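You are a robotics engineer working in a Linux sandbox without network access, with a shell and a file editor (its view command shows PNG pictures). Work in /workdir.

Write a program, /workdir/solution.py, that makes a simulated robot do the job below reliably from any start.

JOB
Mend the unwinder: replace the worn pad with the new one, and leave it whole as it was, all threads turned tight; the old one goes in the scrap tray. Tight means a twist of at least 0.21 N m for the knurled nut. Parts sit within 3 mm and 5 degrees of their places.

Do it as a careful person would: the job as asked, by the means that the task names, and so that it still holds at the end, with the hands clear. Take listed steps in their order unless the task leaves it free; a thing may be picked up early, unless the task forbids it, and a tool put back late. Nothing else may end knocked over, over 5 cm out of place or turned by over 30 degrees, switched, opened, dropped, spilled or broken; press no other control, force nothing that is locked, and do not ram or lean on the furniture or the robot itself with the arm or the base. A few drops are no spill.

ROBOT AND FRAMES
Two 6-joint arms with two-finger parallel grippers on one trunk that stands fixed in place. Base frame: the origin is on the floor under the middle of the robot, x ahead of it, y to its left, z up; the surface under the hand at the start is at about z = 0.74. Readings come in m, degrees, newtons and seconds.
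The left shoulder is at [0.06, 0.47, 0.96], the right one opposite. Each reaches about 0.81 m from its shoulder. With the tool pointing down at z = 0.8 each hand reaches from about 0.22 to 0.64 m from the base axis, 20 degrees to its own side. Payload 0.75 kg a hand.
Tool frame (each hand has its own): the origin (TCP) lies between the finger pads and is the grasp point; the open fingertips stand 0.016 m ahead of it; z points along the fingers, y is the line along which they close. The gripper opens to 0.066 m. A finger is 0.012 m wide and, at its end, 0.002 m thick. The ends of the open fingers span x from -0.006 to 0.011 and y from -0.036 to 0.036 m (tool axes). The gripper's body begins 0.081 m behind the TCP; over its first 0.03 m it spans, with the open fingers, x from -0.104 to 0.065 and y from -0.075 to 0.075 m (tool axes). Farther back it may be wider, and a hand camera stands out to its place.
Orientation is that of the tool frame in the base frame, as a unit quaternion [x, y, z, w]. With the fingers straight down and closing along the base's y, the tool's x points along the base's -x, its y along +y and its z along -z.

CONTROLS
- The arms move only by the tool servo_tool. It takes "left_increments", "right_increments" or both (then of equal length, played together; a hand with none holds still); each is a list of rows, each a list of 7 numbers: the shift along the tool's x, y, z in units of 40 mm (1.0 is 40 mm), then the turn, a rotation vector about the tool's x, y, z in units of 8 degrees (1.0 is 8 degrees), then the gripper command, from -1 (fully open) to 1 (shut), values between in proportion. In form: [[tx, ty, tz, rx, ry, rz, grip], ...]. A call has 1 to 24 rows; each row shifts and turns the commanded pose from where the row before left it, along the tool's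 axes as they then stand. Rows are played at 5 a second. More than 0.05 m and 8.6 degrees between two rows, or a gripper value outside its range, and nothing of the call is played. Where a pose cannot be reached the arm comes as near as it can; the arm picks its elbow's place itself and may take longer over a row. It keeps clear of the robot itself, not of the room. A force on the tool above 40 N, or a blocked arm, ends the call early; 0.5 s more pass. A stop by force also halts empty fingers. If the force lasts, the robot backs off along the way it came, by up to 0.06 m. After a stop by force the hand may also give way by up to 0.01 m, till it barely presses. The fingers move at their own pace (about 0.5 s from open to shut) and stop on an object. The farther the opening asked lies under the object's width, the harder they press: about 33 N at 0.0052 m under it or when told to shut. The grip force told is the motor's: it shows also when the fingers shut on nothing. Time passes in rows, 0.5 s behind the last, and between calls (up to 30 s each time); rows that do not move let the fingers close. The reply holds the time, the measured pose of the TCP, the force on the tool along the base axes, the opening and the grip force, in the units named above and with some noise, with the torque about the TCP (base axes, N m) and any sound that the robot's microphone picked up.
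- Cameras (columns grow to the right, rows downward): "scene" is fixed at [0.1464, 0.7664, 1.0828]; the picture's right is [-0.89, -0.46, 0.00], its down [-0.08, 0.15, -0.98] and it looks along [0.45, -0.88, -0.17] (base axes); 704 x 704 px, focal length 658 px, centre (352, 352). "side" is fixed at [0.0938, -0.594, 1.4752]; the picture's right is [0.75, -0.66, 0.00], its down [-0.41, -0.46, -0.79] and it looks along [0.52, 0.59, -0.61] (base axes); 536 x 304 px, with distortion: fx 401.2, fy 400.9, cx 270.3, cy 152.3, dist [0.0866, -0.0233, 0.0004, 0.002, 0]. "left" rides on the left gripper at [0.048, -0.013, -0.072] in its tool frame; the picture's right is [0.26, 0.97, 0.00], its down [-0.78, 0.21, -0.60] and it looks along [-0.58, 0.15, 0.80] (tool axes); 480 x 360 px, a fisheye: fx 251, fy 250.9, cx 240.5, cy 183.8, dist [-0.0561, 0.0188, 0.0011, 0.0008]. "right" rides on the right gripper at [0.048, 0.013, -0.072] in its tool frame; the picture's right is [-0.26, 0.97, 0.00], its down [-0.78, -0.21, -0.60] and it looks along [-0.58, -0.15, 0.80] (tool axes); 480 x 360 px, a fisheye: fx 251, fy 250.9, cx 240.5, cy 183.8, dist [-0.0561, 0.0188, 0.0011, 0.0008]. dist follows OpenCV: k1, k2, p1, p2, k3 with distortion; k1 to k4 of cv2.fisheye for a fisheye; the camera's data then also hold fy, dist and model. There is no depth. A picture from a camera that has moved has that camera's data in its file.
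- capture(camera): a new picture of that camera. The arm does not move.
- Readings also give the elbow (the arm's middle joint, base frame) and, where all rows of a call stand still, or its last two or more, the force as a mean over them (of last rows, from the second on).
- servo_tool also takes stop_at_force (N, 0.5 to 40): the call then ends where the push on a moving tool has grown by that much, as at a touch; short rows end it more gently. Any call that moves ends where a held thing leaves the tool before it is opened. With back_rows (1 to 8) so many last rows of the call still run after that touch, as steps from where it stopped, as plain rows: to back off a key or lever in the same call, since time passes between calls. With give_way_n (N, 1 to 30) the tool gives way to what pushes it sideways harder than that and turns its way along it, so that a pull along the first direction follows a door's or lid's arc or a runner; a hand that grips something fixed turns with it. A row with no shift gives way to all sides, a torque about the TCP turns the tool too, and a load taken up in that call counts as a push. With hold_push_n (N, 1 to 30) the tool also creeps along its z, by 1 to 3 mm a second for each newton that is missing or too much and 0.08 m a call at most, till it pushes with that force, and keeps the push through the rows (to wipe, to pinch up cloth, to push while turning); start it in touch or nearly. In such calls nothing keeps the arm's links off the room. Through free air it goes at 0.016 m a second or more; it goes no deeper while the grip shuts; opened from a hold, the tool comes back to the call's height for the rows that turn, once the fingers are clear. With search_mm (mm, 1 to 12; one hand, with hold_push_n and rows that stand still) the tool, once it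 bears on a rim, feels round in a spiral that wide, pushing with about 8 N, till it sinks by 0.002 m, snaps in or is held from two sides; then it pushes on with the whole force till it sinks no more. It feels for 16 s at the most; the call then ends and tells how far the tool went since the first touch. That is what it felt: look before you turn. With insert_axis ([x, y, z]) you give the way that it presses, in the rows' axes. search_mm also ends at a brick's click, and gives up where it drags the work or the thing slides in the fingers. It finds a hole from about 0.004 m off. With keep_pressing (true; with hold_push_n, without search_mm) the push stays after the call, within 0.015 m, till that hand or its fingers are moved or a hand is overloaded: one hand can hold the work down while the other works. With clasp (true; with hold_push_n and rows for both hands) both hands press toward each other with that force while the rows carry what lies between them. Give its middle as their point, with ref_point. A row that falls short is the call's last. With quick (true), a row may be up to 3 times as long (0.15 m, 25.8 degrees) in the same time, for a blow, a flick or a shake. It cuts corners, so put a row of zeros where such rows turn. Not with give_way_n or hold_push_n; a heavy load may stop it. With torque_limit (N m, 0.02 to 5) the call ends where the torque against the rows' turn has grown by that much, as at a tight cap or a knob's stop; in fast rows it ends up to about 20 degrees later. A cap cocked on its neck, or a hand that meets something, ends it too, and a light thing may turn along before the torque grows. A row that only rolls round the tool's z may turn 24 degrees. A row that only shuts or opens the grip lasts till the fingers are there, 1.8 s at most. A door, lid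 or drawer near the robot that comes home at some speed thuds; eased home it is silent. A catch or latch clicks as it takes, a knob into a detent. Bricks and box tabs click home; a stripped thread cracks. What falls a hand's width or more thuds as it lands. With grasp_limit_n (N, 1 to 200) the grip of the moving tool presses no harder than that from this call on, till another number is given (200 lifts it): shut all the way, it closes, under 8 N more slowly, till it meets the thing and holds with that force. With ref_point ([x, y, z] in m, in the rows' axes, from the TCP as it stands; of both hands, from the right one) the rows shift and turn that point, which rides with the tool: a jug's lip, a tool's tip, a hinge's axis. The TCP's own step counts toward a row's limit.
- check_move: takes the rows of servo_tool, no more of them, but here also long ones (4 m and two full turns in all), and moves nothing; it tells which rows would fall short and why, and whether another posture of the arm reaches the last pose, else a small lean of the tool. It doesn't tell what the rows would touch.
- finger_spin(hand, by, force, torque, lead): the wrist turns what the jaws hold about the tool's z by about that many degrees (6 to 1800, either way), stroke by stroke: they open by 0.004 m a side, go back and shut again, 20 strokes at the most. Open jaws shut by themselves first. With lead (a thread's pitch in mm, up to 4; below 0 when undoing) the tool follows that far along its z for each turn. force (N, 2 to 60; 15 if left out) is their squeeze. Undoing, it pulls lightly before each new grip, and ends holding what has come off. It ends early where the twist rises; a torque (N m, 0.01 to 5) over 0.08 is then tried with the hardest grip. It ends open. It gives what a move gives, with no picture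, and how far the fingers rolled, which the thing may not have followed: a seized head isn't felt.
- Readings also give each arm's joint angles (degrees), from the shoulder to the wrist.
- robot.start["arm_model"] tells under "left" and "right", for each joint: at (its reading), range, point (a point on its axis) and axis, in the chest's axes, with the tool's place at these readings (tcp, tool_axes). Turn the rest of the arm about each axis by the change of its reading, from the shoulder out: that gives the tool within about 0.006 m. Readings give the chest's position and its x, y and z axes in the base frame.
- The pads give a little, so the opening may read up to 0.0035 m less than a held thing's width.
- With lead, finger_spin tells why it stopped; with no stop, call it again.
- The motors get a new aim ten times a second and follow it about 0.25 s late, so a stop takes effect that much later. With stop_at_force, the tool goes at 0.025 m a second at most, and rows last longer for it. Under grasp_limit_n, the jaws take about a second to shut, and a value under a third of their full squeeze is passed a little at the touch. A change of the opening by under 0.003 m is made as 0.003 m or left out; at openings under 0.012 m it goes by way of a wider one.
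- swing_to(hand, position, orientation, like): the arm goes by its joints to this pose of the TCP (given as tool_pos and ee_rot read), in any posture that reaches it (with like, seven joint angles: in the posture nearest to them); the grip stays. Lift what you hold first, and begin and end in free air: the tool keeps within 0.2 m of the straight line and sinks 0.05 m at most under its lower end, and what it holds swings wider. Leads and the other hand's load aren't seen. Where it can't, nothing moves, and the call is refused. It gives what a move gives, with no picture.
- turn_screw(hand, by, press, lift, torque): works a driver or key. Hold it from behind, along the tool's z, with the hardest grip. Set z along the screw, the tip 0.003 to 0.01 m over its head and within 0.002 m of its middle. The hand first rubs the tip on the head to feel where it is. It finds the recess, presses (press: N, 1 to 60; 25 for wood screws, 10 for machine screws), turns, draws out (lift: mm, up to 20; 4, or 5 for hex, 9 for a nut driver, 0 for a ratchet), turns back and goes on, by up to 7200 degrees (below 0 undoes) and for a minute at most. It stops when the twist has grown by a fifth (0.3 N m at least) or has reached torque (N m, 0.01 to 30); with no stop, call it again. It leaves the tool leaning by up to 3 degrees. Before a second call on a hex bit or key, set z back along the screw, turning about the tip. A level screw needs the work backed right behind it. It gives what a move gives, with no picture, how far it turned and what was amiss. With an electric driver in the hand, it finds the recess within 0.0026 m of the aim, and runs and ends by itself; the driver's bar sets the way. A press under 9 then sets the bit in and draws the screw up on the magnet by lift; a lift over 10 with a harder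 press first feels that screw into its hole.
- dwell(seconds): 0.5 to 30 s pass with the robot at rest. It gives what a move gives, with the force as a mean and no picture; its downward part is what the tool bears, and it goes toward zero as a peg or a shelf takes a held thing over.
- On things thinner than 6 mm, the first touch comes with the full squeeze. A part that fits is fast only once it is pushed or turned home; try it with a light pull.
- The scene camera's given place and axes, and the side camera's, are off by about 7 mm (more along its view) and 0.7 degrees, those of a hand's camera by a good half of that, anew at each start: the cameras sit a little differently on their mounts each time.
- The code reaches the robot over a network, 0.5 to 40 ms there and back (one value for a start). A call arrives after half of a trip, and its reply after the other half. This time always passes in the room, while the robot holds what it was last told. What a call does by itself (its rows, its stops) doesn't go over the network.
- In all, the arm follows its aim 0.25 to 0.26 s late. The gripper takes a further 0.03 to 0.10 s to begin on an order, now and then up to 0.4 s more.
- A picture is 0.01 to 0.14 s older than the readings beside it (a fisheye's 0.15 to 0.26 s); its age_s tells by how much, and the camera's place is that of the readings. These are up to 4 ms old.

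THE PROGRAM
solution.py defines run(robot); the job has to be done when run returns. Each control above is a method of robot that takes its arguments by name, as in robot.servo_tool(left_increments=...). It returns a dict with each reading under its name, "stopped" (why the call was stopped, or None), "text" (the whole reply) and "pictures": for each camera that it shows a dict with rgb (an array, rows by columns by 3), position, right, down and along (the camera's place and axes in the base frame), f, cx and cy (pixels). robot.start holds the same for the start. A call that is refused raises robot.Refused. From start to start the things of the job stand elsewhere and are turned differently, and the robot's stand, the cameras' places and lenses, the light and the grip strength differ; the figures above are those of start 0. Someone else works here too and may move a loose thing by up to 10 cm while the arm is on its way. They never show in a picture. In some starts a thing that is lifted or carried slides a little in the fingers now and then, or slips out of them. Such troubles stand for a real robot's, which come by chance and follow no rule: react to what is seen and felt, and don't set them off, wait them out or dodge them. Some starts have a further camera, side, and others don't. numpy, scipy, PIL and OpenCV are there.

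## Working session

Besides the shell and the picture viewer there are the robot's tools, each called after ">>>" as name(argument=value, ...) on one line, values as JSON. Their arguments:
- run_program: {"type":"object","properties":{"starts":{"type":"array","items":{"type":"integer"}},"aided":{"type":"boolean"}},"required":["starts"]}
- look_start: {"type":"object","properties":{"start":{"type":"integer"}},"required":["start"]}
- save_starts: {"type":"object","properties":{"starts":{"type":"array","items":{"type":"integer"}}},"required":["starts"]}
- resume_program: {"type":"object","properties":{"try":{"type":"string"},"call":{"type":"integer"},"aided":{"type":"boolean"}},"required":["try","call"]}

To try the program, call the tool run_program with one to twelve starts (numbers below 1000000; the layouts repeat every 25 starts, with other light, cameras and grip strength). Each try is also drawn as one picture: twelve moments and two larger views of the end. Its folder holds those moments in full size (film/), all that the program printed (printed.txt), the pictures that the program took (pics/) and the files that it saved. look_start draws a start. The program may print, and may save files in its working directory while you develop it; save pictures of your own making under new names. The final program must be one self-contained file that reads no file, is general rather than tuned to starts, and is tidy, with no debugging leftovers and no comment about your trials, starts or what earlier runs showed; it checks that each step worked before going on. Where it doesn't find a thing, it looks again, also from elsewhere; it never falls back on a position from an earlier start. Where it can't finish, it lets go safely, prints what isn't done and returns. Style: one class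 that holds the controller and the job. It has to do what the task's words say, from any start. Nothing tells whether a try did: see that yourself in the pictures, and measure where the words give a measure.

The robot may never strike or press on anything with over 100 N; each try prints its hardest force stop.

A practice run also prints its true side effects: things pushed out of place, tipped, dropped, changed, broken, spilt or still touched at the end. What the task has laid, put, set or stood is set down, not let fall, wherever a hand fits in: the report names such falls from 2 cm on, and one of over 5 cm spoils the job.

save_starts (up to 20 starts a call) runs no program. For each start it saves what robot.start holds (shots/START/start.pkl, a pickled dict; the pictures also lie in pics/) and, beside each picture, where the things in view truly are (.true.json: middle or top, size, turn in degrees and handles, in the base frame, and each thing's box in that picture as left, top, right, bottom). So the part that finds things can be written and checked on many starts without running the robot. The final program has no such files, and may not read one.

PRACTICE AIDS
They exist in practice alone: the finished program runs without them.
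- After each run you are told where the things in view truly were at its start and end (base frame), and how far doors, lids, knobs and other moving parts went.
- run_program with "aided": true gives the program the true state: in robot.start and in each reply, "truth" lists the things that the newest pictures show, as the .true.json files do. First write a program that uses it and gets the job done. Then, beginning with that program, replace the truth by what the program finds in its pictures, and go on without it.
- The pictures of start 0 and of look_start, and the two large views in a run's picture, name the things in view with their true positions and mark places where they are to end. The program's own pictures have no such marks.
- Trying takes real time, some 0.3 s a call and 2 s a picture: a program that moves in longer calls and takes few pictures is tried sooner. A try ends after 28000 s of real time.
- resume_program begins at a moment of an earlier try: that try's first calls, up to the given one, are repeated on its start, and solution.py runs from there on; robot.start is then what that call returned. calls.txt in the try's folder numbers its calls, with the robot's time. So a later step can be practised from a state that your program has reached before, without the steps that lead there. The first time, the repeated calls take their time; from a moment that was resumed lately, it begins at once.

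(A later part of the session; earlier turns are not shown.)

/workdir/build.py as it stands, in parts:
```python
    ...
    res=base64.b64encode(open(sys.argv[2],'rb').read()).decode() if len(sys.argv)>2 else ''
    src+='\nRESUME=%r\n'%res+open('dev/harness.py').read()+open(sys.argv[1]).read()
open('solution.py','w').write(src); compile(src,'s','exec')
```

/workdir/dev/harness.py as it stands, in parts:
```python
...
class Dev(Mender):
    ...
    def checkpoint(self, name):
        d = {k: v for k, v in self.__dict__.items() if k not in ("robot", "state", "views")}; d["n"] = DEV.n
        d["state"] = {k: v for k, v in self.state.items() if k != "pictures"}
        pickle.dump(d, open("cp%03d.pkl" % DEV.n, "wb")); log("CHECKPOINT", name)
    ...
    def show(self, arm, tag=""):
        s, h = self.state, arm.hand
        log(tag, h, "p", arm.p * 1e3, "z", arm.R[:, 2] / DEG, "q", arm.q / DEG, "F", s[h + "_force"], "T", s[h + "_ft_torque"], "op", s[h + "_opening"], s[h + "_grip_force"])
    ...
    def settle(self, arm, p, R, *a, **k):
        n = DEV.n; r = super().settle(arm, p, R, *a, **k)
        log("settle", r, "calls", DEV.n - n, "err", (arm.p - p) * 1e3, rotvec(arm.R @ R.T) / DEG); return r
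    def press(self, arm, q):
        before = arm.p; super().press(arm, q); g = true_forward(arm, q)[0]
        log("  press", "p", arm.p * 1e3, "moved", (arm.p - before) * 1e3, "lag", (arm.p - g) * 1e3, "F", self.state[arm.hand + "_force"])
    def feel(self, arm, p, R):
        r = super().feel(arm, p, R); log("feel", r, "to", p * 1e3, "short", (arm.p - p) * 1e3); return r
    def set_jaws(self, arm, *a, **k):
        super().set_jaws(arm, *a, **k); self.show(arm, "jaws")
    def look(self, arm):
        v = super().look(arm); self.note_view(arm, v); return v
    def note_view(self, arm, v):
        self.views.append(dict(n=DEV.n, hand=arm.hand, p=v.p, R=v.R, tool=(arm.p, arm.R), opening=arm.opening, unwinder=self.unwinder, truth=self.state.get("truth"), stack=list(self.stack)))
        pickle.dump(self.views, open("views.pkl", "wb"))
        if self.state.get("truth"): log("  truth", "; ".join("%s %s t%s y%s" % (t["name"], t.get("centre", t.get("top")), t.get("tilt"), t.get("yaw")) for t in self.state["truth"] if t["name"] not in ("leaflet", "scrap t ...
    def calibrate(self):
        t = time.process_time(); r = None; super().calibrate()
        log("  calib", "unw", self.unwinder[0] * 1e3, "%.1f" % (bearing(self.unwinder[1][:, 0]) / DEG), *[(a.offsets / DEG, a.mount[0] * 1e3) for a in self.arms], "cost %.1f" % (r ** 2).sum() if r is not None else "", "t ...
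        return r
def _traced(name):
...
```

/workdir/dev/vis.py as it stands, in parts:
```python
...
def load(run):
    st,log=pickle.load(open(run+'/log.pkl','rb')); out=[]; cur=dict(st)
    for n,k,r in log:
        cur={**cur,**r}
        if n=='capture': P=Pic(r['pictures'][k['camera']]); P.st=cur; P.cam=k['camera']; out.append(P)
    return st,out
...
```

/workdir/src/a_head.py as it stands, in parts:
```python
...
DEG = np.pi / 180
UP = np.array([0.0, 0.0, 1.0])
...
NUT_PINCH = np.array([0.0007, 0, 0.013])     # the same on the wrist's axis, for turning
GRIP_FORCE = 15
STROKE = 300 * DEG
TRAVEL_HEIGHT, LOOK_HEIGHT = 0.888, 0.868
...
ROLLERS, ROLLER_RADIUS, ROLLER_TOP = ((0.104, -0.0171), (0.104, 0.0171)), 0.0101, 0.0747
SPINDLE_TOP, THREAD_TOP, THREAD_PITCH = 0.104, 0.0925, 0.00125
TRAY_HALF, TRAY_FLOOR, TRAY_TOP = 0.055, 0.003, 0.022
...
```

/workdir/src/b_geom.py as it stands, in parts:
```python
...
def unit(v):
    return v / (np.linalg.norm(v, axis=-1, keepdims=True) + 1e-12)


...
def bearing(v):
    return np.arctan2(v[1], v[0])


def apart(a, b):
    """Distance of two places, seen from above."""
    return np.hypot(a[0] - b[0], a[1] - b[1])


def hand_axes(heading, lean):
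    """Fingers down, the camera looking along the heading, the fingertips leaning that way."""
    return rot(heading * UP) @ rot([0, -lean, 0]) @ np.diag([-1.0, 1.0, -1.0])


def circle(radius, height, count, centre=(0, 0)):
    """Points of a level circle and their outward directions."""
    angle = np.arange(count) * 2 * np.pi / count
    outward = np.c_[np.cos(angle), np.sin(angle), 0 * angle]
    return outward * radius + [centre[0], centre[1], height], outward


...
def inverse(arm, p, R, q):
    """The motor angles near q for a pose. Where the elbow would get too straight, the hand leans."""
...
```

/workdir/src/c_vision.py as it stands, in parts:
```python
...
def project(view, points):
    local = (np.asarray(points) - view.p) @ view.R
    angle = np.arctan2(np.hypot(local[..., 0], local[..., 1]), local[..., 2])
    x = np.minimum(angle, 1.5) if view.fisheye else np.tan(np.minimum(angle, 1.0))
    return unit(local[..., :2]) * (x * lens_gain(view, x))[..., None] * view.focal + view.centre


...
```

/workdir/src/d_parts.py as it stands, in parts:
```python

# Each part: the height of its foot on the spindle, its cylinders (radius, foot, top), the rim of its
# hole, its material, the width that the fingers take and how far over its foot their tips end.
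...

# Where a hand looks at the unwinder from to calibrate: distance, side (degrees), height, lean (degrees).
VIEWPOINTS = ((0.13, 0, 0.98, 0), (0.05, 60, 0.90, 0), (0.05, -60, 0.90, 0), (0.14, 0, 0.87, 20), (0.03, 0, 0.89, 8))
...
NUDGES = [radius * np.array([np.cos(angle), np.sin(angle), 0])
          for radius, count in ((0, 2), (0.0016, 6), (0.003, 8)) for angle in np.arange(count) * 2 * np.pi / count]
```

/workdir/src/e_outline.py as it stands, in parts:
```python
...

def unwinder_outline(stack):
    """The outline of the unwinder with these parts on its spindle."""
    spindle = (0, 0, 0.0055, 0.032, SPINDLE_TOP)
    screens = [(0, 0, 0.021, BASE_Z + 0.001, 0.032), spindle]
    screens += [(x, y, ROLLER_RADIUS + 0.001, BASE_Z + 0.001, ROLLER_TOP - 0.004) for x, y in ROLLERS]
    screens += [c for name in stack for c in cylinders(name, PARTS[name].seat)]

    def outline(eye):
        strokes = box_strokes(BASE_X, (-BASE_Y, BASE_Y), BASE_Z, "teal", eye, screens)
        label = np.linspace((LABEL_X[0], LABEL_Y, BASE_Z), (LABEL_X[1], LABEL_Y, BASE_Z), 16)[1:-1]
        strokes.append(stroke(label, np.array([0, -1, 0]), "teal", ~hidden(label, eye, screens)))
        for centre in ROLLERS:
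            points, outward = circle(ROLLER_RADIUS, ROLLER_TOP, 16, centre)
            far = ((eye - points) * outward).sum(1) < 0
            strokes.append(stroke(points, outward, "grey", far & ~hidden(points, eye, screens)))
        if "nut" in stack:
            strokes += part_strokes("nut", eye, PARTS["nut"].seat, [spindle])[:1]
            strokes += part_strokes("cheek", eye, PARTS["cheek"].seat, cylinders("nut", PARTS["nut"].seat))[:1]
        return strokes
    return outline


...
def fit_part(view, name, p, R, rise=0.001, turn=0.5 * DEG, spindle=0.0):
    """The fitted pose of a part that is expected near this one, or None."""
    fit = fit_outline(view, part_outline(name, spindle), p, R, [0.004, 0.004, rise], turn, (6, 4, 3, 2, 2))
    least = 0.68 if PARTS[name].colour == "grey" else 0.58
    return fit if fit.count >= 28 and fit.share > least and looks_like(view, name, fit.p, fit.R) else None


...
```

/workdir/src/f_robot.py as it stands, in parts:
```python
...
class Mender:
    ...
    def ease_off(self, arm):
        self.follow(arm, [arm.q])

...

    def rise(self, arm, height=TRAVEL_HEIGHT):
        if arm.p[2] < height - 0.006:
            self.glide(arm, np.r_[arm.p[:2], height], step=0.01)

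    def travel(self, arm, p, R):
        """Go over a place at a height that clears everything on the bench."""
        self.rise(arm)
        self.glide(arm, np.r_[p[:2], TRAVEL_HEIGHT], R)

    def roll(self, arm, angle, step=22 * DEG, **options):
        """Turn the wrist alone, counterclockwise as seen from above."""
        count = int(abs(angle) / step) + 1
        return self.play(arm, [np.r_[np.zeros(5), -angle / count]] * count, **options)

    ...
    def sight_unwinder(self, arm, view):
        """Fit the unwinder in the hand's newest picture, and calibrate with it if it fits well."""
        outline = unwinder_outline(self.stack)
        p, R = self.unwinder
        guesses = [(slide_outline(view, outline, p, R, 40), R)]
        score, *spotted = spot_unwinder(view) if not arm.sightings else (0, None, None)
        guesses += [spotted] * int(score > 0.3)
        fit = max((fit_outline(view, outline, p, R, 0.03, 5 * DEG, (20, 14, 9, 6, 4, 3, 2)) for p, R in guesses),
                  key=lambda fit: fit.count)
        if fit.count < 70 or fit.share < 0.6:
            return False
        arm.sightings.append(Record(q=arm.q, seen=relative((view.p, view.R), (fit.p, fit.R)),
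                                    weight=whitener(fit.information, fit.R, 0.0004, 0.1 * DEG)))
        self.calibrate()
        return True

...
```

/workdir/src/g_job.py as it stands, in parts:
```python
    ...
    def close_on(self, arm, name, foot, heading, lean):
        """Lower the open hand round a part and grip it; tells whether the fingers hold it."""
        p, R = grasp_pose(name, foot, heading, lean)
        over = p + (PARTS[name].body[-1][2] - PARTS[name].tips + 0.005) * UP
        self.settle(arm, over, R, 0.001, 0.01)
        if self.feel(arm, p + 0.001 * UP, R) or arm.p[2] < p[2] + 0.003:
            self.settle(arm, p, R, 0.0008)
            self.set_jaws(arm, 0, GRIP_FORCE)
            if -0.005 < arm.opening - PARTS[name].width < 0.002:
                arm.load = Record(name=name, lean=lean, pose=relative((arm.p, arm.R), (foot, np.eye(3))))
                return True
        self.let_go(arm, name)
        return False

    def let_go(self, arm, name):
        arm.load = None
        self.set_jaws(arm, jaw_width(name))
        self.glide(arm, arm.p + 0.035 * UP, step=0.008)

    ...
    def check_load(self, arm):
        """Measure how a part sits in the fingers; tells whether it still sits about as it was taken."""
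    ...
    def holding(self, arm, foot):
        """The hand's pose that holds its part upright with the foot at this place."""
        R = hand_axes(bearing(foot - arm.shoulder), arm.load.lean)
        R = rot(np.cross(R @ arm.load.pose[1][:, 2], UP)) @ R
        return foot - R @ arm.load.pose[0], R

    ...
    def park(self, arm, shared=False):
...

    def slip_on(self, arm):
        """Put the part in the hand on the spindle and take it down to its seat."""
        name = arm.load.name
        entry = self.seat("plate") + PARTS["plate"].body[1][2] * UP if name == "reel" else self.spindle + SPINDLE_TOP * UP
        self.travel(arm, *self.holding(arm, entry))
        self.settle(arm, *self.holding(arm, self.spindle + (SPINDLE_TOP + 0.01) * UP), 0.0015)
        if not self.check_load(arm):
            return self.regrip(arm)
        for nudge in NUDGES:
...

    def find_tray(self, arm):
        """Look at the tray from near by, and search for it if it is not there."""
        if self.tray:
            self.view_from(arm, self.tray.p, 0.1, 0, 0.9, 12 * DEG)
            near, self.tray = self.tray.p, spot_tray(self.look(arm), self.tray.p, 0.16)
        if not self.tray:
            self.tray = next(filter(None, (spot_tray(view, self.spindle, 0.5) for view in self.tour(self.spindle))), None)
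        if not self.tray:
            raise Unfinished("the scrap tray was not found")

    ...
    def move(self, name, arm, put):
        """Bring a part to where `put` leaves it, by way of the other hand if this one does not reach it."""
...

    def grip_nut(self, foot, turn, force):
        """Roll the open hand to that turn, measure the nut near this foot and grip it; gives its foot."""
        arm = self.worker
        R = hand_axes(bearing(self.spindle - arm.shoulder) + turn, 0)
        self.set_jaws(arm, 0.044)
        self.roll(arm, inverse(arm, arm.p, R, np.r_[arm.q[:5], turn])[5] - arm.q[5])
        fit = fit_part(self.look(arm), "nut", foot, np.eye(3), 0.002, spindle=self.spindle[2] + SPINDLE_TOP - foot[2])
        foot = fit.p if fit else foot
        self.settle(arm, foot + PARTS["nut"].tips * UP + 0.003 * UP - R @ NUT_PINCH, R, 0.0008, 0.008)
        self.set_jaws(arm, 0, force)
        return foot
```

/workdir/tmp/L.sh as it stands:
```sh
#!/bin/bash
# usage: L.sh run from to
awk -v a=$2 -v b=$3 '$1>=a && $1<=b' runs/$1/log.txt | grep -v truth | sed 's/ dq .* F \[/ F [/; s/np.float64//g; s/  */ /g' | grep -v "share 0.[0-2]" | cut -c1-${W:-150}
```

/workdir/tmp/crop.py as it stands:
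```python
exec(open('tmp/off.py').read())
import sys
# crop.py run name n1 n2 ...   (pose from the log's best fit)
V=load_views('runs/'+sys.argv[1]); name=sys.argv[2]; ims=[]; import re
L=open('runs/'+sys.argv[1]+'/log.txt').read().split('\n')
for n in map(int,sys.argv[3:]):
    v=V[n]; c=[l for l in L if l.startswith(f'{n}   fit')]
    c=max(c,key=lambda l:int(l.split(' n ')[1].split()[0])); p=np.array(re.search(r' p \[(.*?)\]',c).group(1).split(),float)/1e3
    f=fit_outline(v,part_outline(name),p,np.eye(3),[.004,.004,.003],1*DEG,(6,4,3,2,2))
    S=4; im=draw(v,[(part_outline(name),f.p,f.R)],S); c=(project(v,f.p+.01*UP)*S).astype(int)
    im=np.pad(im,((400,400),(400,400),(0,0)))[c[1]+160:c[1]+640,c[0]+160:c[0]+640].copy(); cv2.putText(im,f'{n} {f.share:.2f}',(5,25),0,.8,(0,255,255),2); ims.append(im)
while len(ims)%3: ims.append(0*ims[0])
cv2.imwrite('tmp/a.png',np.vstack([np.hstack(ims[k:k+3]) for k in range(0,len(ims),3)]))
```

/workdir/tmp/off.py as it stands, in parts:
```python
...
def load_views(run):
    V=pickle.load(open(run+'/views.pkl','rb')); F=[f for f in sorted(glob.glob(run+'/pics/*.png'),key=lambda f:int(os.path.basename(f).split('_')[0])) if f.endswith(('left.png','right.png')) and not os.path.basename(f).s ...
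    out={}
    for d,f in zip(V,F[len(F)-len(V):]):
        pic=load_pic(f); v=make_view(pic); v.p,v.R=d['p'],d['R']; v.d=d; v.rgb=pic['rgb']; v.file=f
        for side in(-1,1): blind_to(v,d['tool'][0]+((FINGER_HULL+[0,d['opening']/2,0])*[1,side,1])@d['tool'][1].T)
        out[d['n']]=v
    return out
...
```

```bash
cd /workdir && W=130 tmp/L.sh 014_start8 599 715 | grep -v glide | grep -v plan_grasp | head -120; cd runs/014_start8; grep -n "is_seated" log.txt | head
```

```text
599 >> move nut left g t=751
599 >> pick_up left nut t=751
600 jaws left p [486.23 107.84 866.79] z [ 9.76 -7.84 -55.91] q [41.9 38.61 70.4 -3.02 58.27 -2.52] F [1.0, -0.3, -5.1] T [-0.16, 
604 fit v604_0.jpg fit_part n 96 share 1.00 p [299.82 69.65 740.01] moved [-0.18 0.15 0.01] [-0.11 0.06 0. ]
607 fit v607_0.jpg fit_part n 95 share 0.99 p [299.99 70.1 739.89] moved [-0.32 -0.04 -0.11] [-0.24 -0.02 -0. ]
607 >> close_on left nut [299.99 70.1 739.89] -1.0322124952165315 0.20943951023931956 t=761
609 settle True calls 2 err [-0.76 -0.54 0.15] [-0.18 0.19 -0.06]
610 press p [300.33 69.57 773.32] moved [ 0.48 1.05 -4.25] lag [0.29 0.92 0.04] F [-3.2, 6.5, 3.8]
611 press p [299.85 70.28 768.97] moved [-0.48 0.71 -4.34] lag [-0.39 1.49 -0.02] F [-0.8, -0.1, 3.1]
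612 press p [300.61 68.71 765.48] moved [ 0.76 -1.57 -3.5 ] lag [ 0.18 -0.22 0.78] F [1.1, -2.5, 3.2]
613 press p [299.62 70.81 759.9 ] moved [-0.99 2.1 -5.58] lag [-1. 1.75 -0.51] F [-2.9, 5.7, 3.0]
613 feel True to [300.61 69.06 760.41] short [-1. 1.75 -0.51]
617 settle True calls 4 err [-0.08 -1.2 1.09] [-0.21 -0.35 -0.27]
618 jaws left p [300.42 68.15 760.42] z [ 6.38 -10.38 -55.99] q [ 60.58 35.11 101.31 -2.84 31.08 -2.43] F [-1.2, 1.3, -0.8] T [-0.
618 << close_on True
619 << pick_up None
619 >> slip_on left t=776
622 settle True calls 2 err [ 1.52 -0.44 0.85] [-0.38 0.08 0.03]
622 >> check_load left t=781
624 fit v624_0.jpg fit_part n 64 share 0.89 p [485.98 107.71 855.3 ] moved [-1.28 0.29 1.16] [-0.9 -0.45 0. ]
624 << check_load True
627 settle True calls 3 err [-0.13 -0.43 -0.58] [-0.07 -0.05 0.23]
628 press p [488.44 105.07 864.82] moved [ 0.31 -0.21 -0.22] lag [ 0.84 -0.67 3.8 ] F [-3.8, 3.8, 4.1]
629 press p [488.13 105.46 864.44] moved [-0.31 0.39 -0.38] lag [ 1.09 -0.76 7.43] F [-3.5, 2.9, 6.3]
630 press p [487.49 106.45 856.69] moved [-0.64 0.99 -7.75] lag [ 1.03 -0.27 3.69] F [-0.4, -0.5, 4.0]
631 press p [488.07 105.87 851.92] moved [ 0.58 -0.58 -4.76] lag [ 0.19 -0.21 2.02] F [3.8, -4.5, 8.1]
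632 press p [488.72 105.23 850.44] moved [ 0.66 -0.64 -1.49] lag [ 0.46 -0.48 7.33] F [-1.7, 1.3, 11.9]
633 feel False to [488.26 105.71 843.11] short [ 0.15 -0.45 7.42]
634 jaws left p [489.6 105.67 850.55] z [ 9.49 -7.28 -56.03] q [41.94 40.99 69.23 -3.34 57.64 -2.26] F [3.3, -3.3, -1.0] T [-0.06,
635 >> is_seated nut t=794
637 fit v637_0.jpg fit_part n 86 share 0.90 p [484.26 108.69 834.6 ] moved [-1.52 0.69 2.8 ] [-0.24 -0.16 0. ]
637 << is_seated False
637 << slip_on False
637 >> pull_off nut t=795
638 jaws left p [488.36 105.98 884.66] z [ 9.28 -7.16 -56.08] q [41.98 38.6 66.73 -3.27 62.79 -2.46] F [1.5, -1.6, -5.4] T [-0.1, 
640 settle True calls 1 err [-0.09 0.46 1.59] [ 0.11 -0.05 -0.27]
642 fit v642_0.jpg sight_spindle n 140 share 0.63 p [485.62 108.13 740.07] moved [-0.33 0.48 0.99] [ 0.21 0.2 -0.11]
642 >> close_on left nut [485.78 108. 831.8 ] -0.704496790597898 0.20943951023931956 t=799
643 settle True calls 1 err [-0.21 -0.04 1.81] [-0.22 0.03 0.17]
644 press p [486.79 107.27 864.86] moved [ 0.3 0.09 -6.27] lag [ 0.23 0.08 -0. ] F [1.1, -1.1, 2.8]
645 press p [487.42 107.73 857.91] moved [ 0.63 0.46 -6.94] lag [ 0.79 0.53 -0.68] F [1.4, -1.2, 3.9]
646 press p [487.2 107.73 852.59] moved [-0.22 -0. -5.32] lag [0.5 0.52 0.27] F [1.1, -1.7, 3.3]
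646 feel True to [486.7 107.22 852.32] short [0.5 0.52 0.27]
646 settle True calls 0 err [0.5 0.52 1.27] [ 0.13 -0.14 0.08]
647 jaws left p [486.28 107.82 850.03] z [ 8.98 -7.8 -56.05] q [41.72 40.26 70.67 -2.4 56.97 -2.63] F [-1.2, 1.0, 6.7] T [0.1, 0.2
647 << close_on True
648 << pull_off None
648 >> slip_on left t=807
650 settle True calls 1 err [0.63 1.42 1.09] [ 0.21 -0.21 -0.11]
650 >> check_load left t=809
652 fit v652_0.jpg fit_part n 62 share 0.86 p [486.55 109.92 855.16] moved [-0.06 0.42 0.77] [-0.39 -0.88 -0. ]
652 << check_load True
658 settle True calls 6 err [-0.03 0.04 -0.26] [-0.03 0.07 0.12]
659 press p [487.4 106.78 863.09] moved [ 0.82 -0.53 -0.4 ] lag [ 1.37 -1. 3.61] F [-6.7, 6.3, 2.6]
660 press p [487.4 106.87 863.09] moved [ 0. 0.09 -0. ] lag [ 1.95 -1.39 7.62] F [-4.4, 4.1, 7.0]
661 press p [487.56 106.82 860.99] moved [ 0.16 -0.05 -2.1 ] lag [ 2.69 -1.95 9.52] F [-4.2, 4.2, 4.2]
666 settle True calls 4 err [-0.23 0.55 -0.46] [ 0.14 0.23 -0.08]
667 press p [487.31 107.53 859.96] moved [ 0.95 -0.29 -3.33] lag [ 1.5 -0.76 0.69] F [-1.9, 1.6, 2.6]
668 press p [486.37 107.66 857.28] moved [-0.95 0.12 -2.68] lag [ 1.12 -1.12 2.02] F [-4.3, 5.4, 2.7]
669 press p [486.9 107.44 854.83] moved [ 0.53 -0.22 -2.45] lag [ 0.46 -0.09 2.9 ] F [-0.2, -1.0, 12.0]
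670 press p [488.22 106.18 852.29] moved [ 1.32 -1.26 -2.54] lag [ 1.7 -1.22 5.7 ] F [1.5, -0.7, 10.1]
671 press p [489.22 105.41 849.87] moved [ 1. -0.77 -2.42] lag [ 2.62 -1.87 8.62] F [-2.3, 2.3, 10.1]
671 feel True to [486.6 107.28 841.25] short [ 2.62 -1.87 8.62]
672 jaws left p [487.93 106.39 842.64] z [ 8.67 -7.63 -56.12] q [41.69 41.52 69.8 -2.31 56.95 -2.36] F [1.3, -1.6, 4.3] T [0.13, 0
673 >> is_seated nut t=831
675 fit v675_0.jpg fit_part n 43 share 0.45 p [484.24 108.68 834.69] moved [-1.54 0.68 2.89] [ 0.19 0.1 -0. ]
675 << is_seated False
675 << slip_on False
675 >> pull_off nut t=832
676 jaws left p [488.65 105.35 885.81] z [ 9.35 -8.23 -55.93] q [41.72 38.14 67.45 -2.31 61.77 -2.36] F [-0.7, 1.8, -3.5] T [-0.13
678 settle True calls 1 err [ 0.73 -2.09 2.07] [-0.44 -0.06 0.03]
680 fit v680_0.jpg sight_spindle n 144 share 0.65 p [485.6 107.86 740.23] moved [-0.35 0.2 1.15] [ 0.16 0.29 -0.02]
680 >> close_on left nut [485.78 108. 831.8 ] -0.704496790597898 0.20943951023931956 t=836
684 settle True calls 4 err [-0.82 0.19 -1.54] [ 0.37 -0.15 -0.17]
685 press p [485.47 107.01 864.23] moved [-0.42 -0.4 -3.55] lag [-0.69 -0.34 1.61] F [1.5, -1.1, 4.0]
686 press p [485.7 107.7 857.82] moved [ 0.24 0.69 -6.42] lag [-0.72 0.42 0.34] F [-2.2, 1.8, 1.6]
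687 press p [486.06 107.2 853.64] moved [ 0.35 -0.5 -4.18] lag [-0.64 -0.02 1.32] F [-8.1, 6.3, 3.1]
687 feel True to [486.7 107.22 852.32] short [-0.64 -0.02 1.32]
690 settle True calls 3 err [-0.83 0.21 -1.38] [-0.1 0.14 -0.34]
691 jaws left p [486.44 107.35 849.96] z [ 8.92 -8.07 -56.02] q [41.65 40.27 70.69 -2.08 56.82 -2.99] F [1.8, -1.1, 0.1] T [-0.01,
691 << close_on True
692 << pull_off None
692 >> slip_on left t=850
695 settle True calls 2 err [ 0.48 -0.32 1.5 ] [0.03 0.16 0.25]
695 >> check_load left t=853
697 fit v697_0.jpg fit_part n 28 share 0.38 p [486.79 108.27 853.86] moved [ 0.58 0.59 -0.94] [ 1.66 0.49 -0. ]
697 << check_load False
697 >> regrip left t=854
698 >> park left t=856
698 >> free_spot left nut False t=856
698 << free_spot [360. 150. 740.]
699 >> check_load left t=858
701 fit v701_0.jpg fit_part n 29 share 0.41 p [361.11 148.61 875.26] moved [-1.01 0.02 -0.26] [0.94 1.21 0.01]
701 << check_load False
701 >> set_down left [360.59 149.29 758.16] t=859
703 settle True calls 1 err [ 1.33 -0.25 0.63] [-0.07 -0.33 -0.13]
704 press p [361.18 149.68 771.11] moved [-0.74 0.64 -3.68] lag [-0.55 0.61 0.41] F [-4.0, 2.4, 3.6]
705 press p [361.51 149.67 766.9 ] moved [ 0.33 -0.02 -4.21] lag [-0.03 0.55 0.29] F [-2.7, 2.0, 2.5]
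706 press p [361.33 149.51 762.91] moved [-0.18 -0.16 -3.99] lag [-0.02 0.36 0.39] F [-1.9, 2.0, 2.1]
707 press p [360.95 149.28 759.05] moved [-0.38 -0.23 -3.86] lag [-0.21 0.1 0.62] F [-1.0, 1.8, 3.5]
708 press p [361.48 149. 758.44] moved [ 0.52 -0.27 -0.61] lag [ 0.51 -0.21 4.1 ] F [-4.3, 5.4, 11.4]
709 feel False to [360.59 149.29 746.16] short [ 0.66 -0.36 12.25]
710 jaws left p [357.9 146.69 758.32] z [ 8.08 -8.84 -56.03] q [ 48.72 31.92 108.47 -2.4 27.3 -2.21] F [0.3, -1.4, -3.2] T [-0.19,
711 << set_down True
713 fit v713_0.jpg fit_part n 92 share 0.96 p [358.4 151.97 740.12] moved [0.3 0.27 0.12] [-0.18 -0.16 0. ]
713 << park True
713 << regrip False
713 << slip_on False
713 >> pick_up left nut t=872
714 jaws left p [360.48 148.96 795.1 ] z [ 8.08 -9.13 -55.98] q [ 48.13 26.71 108.4 -1.82 32.42 -2.74] F [0.5, -1.8, -5.9] T [-0.1
44:635 >> is_seated nut t=794
47:637 << is_seated False
91:673 >> is_seated nut t=831
94:675 << is_seated False
196:766 >> is_seated nut t=928
199:768 << is_seated False
238:792 >> is_seated nut t=954
241:794 << is_seated False
285:828 >> is_seated nut t=989
288:830 << is_seated False
```

```bash
cd /workdir && python3 tmp/crop.py 014_start8 nut 624 637 675 697 701 768 && cat > tmp/t9.py <<'E'
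exec(open('tmp/off.py').read())
V=load_views('runs/011_start8'); ims=[]
for n in (421,468,522):
    v=V[n]; S=6; im=cv2.resize(np.ascontiguousarray(v.rgb[...,::-1]),None,fx=S,fy=S,interpolation=cv2.INTER_CUBIC)
    c0=np.array([.4859,.1080,.7393])
    for h,r,col in((.104,.004,(0,0,255)),(.106,.003,(0,255,0)),(.0925,.004,(255,0,0))):
        for u in project(v,c0+circle(r,h,24)[0]): cv2.circle(im,tuple(np.round((u+.5)*S-.5).astype(int)),1,col,-1)
    c=(project(v,c0+.1*UP)*S).astype(int); ims.append(np.pad(im,((400,400),(400,400),(0,0)))[c[1]+160:c[1]+640,c[0]+160:c[0]+640])
cv2.imwrite('tmp/a.png',np.vstack([cv2.imread('tmp/a.png'),np.hstack(ims)]))
E
python3 tmp/t9.py
```

```text
(no output)
```

View /workdir/tmp/a.png

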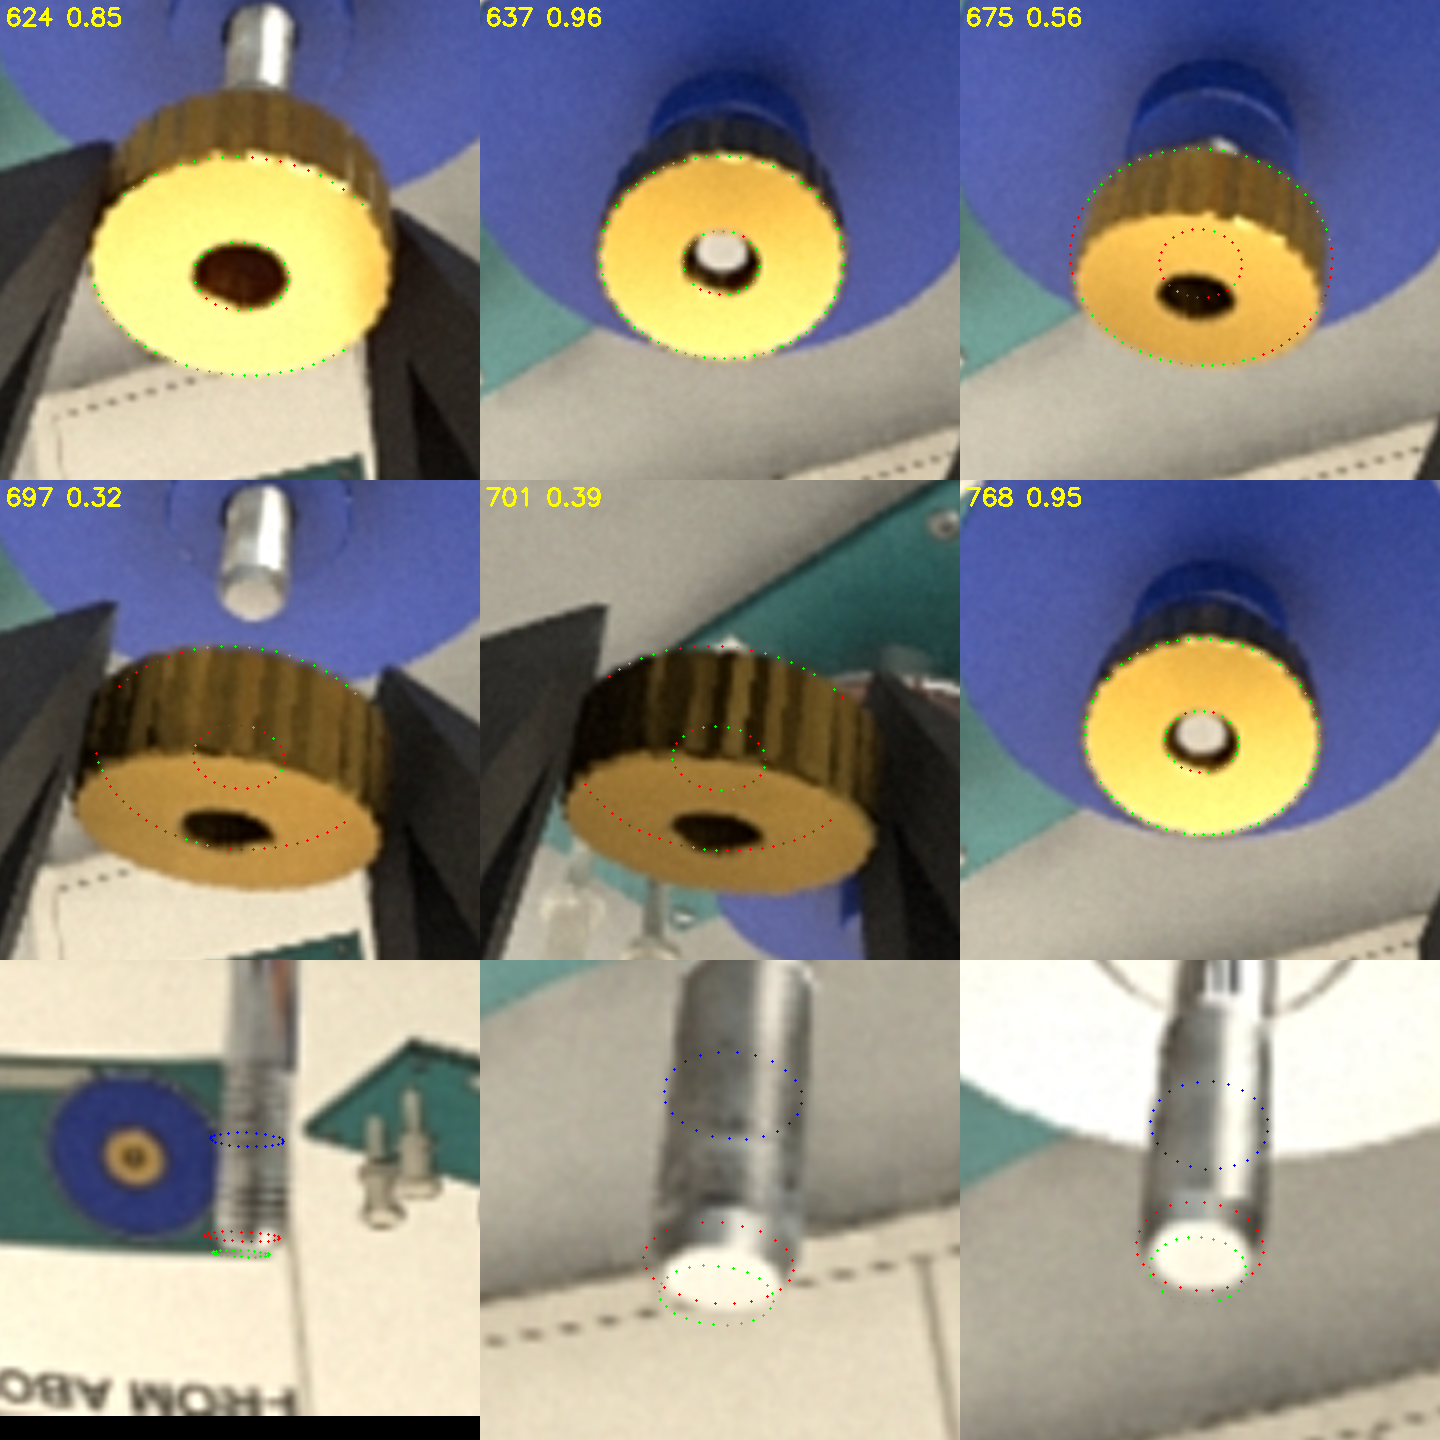

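```bash
cd /workdir && python3 - <<'E'
def sub(f,a,b):
    s=open(f).read(); assert s.count(a)==1,(f,a,s.count(a)); open(f,'w').write(s.replace(a,b))
def subm(f,start,end,b):
    s=open(f).read(); i=s.index(start); j=s.index(end,i+1); open(f,'w').write(s[:i]+b+s[j:])
sub('src/a_head.py','0.104, 0.0925, 0.00125','0.105, 0.0925, 0.00125')
sub('src/a_head.py','GRIP_FORCE = 15\n','')
subm('src/d_parts.py','# Each part','# Where a hand','''# Each part: the height of its foot on the spindle, its cylinders (radius, foot, top), the rim of its hole,
# its material, the width that the fingers take, how far over its foot their tips end, and their force.
PARTS = {name: Record(seat=seat, body=body, hole=hole, colour=material, width=width, tips=tips, force=force)
         for name, seat, body, hole, material, width, tips, force in (
    ("worn pad", 0.032, [(0.026, 0, 0.010)], 0.0046, "grey", 0.052, 0.001, 22),
    ("new pad", 0.032, [(0.026, 0, 0.010)], 0.0044, "cork", 0.052, 0.001, 22),
    ("plate", 0.042, [(0.045, 0, 0.004), (0.0125, 0.004, 0.024)], 0.0045, "grey", 0.025, 0.008, 200),
    ("reel", 0.046, [(0.028, 0, 0.022)], 0.0131, "orange", 0.056, 0.005, 22),
    ("cheek", 0.068, [(0.042, 0, 0.004), (0.012, 0.004, 0.017)], 0.0044, "blue", 0.024, 0.0058, 200),
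    ("nut", 0.085, [(0.0143, 0, 0.015)], 0.0045, "brass", 0.030, 0.002, 200))}

''')
sub('src/g_job.py','self.set_jaws(arm, 0, GRIP_FORCE)','self.set_jaws(arm, 0, PARTS[name].force)')
sub('src/e_outline.py','''def unwinder_outline(stack):
    """The outline of the unwinder with these parts on its spindle."""''','''def unwinder_outline(stack, untouched=False):
    """The outline of the unwinder with these parts on its spindle; while untouched, also that of nut and cheek."""''')
sub('src/e_outline.py','''        if "nut" in stack:''','''        if untouched:''')
sub('src/f_robot.py','outline = unwinder_outline(self.stack)','outline = unwinder_outline(self.stack, untouched=True)')
sub('src/e_outline.py','''least = 0.68 if PARTS[name].colour == "grey" else 0.58''','''least = 0.68 if PARTS[name].colour in ("grey", "brass") else 0.58''')
subm('src/f_robot.py','    def feel(','    def rise(','''    def feel(self, arm, p, R):
        """Go straight to a place in short steps; tells whether nothing stopped the hand."""
        start, distance = arm.p, np.linalg.norm(p - arm.p)
        step = np.clip(0.02 * apart(start, arm.shoulder) ** 2, 0.0035, 0.006)
        way, lags = unit(p - start), []
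        for gone in np.linspace(0, distance, max(2, round(distance / step)) + 1)[1:]:
            self.press(arm, inverse(arm, start + gone * way, R, arm.q))
            lags.append(gone - (arm.p - start) @ way)
            if lags[-1] - min(lags) > 0.8 * step:
                self.ease_off(arm)
                return False
        return True

''')
subm('src/g_job.py','    def slip_on(','    def find_tray(','''    def find_entry(self, arm, p, R):
        """Line a part up over what it slides on, at this pose, and lower it; tells whether it went on."""
        self.settle(arm, p + 0.003 * UP, R, 0.0006, 0.008)
        q = arm.q.copy()
        for _ in range(4):
            q[1] += 0.003 / apart(arm.p, arm.shoulder)
            self.press(arm, q)
            if arm.p[2] < p[2] - 0.0025:
                return True
        self.ease_off(arm)
        return False

    def slip_on(self, arm):
        """Put the part in the hand on the spindle and take it down to its seat."""
        name = arm.load.name
        hub = self.seat("plate") + PARTS["plate"].body[1][2] * UP
        entry = hub if name == "reel" else self.spindle + SPINDLE_TOP * UP
        self.travel(arm, *self.holding(arm, entry))
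        for nudge in NUDGES:
            self.settle(arm, *self.holding(arm, self.spindle + (SPINDLE_TOP + 0.008) * UP), 0.0015, 0.008)
            if not self.check_load(arm):
                break
            if self.find_entry(arm, *self.holding(arm, entry + nudge)):
                p, R = self.holding(arm, self.seat(name) + nudge)
                for _ in range(3):
                    self.feel(arm, p - 0.007 * UP, R)
                    if arm.p[2] < p[2] + 0.002:
                        self.ease_off(arm)
                        self.let_go(arm, name)
                        self.stack.append(name)
                        return self.is_seated(name)
                break
        self.rise(arm)
        self.park(arm)
        return False

    def height_on_spindle(self, name, near):
        """The height of a part's foot over the bench, if a picture shows it level on the spindle near that height."""
        view, top = self.look(self.worker), PARTS[name].body[0][2]
        fit = fit_part(view, name, self.spindle + near * UP, np.eye(3), 0.004, 1.5 * DEG, SPINDLE_TOP - near)
        if not fit or fit.R[2, 2] < np.cos(4 * DEG):
            return None
        ray = fit.p + top * UP - view.p
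        p = view.p + ray * ((self.spindle - view.p)[:2] @ ray[:2]) / (ray[:2] @ ray[:2]) - top * UP
        return p[2] - self.spindle[2] if np.linalg.norm(p - fit.p) < 0.006 else None

    def is_seated(self, name):
        seat = self.seat(name)[2] - self.spindle[2]
        return abs((self.height_on_spindle(name, seat) or 0) - seat) < 0.0025

''')
subm('src/g_job.py','    def grip_nut(',"        self.set_jaws(arm, 0, force)",'''    def grip_nut(self, height, turn, force):
        """Roll the open hand to that turn, measure the nut's height near this one and grip it; gives that height."""
        arm = self.worker
        R = hand_axes(bearing(self.spindle - arm.shoulder) + turn, 0)
        self.set_jaws(arm, 0.044)
        self.roll(arm, inverse(arm, arm.p, R, np.r_[arm.q[:5], turn])[5] - arm.q[5])
        measured = self.height_on_spindle("nut", height)
        height = np.clip(measured or height, PARTS["nut"].seat, THREAD_TOP)
        self.settle(arm, self.spindle + (height + 0.005) * UP - R @ NUT_PINCH, R, 0.0008, 0.008)
''')
sub('src/g_job.py','''        self.set_jaws(arm, 0, force)
        return foot''','''        self.set_jaws(arm, 0, force)
        return height''')
sub('dev/harness.py','regrip ','find_entry height_on_spindle ')
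E
cat > dev/e10.py <<'E'
def run(robot):
    m=Dev(robot); w=m.worker
    for i in range(7):
        m.move('nut',w,m.slip_on)
    h=THREAD_TOP
    for i in range(9):
        h=m.grip_nut(h,STROKE/2,200 if i==0 else 15)
        m.press(w,inverse(w,w.p-0.002*UP,w.R,w.q)); m.show(w,'pressed')
        r=m.roll(w,-STROKE,torque_limit=0.15); m.show(w,'turned %s'%r); m.checkpoint('stroke')
        if not r: break
        m.ease_off(w); h-=0.001
E
python3 build.py dev/e10.py runs/012_start8/cp599.pkl
```

```text
(no output)
```

>>> resume_program(try="012_start8", call=599, aided=true)

```text
start 8: the program ran to its end; ended at 1267 s after 488 calls; force stops 0; side effects: reel nut is still touched; picture: runs/015_start8/film.png
truly, at the start (base frame, m): new pad middle [0.39, 0.127, 0.745], turned 53.0 degrees; reel plate middle [0.483, 0.104, 0.794], turned -82.0 degrees; bonding tape reel middle [0.483, 0.104, 0.797], turned -82.0 degrees; reel cheek middle [0.483, 0.104, 0.816], turned -82.0 degrees; knurled nut middle [0.483, 0.104, 0.832], turned -82.0 degrees; scrap tray top [0.551, -0.24, 0.743], turned -82.0 degrees; scrap tray middle [0.551, -0.24, 0.751], turned -82.0 degrees
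truly, at the end (base frame, m): reel plate middle [0.484, 0.103, 0.794], turned -85.0 degrees; bonding tape reel middle [0.484, 0.103, 0.797], turned -86.0 degrees; reel cheek middle [0.484, 0.103, 0.816], turned -87.0 degrees; knurled nut middle [0.483, 0.104, 0.832], turned -112.0 degrees; worn pad middle [0.291, 0.316, 0.745], turned -77.0 degrees; scrap tray top [0.551, -0.24, 0.743], turned -82.0 degrees; leaflet middle [0.713, 0.162, 0.873], turned -91.0 degrees; scrap tray middle [0.551, -0.24, 0.751], turned -82.0 degrees
```

```bash
cd /workdir; ls; ls src dev tmp runs; wc -l src/*
```

```text
build.py
dev
pics
runs
shots
solution.py
src
start0
tmp
dev:
base.py
e1.py
e10.py
e2.py
e3.py
e4.py
e5.py
e6.py
e7.py
e8.py
e9.py
harness.py
kin.py
vis.py

runs:
003_start0
004_start0
004_start1
004_start8
005_start0
005_start1
005_start11
005_start3
006_start8
007_start8
008_start8
009_start8
010_start8
011_start8
012_start8
013_start8
014_start8
015_start8

src:
a_head.py
b_geom.py
c_vision.py
d_parts.py
e_outline.py
f_robot.py
g_job.py

tmp:
L.sh
L1.png
L10.png
L11.png
L12.png
L13.png
L14.png
L15.png
L17.png
L19.png
L2.png
L21.png
L22.png
L23.png
L29.png
L3.png
L4.png
L5.png
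L6.png
L7.png
L9.png
a.png
an1.py
an2.py
an3.py
an4.py
an5.py
an6.py
b.png
ba.pkl
ba.py
crop.py
fing.py
lay.py
m.py
mont.py
mount.pkl
off.py
summ.py
t1.py
t2.py
t3.py
t4.py
t5.py
t6.py
t7.py
t8.py
t9.py
   53 src/a_head.py
  134 src/b_geom.py
  202 src/c_vision.py
   18 src/d_parts.py
  145 src/e_outline.py
  214 src/f_robot.py
  343 src/g_job.py
 1109 total
```

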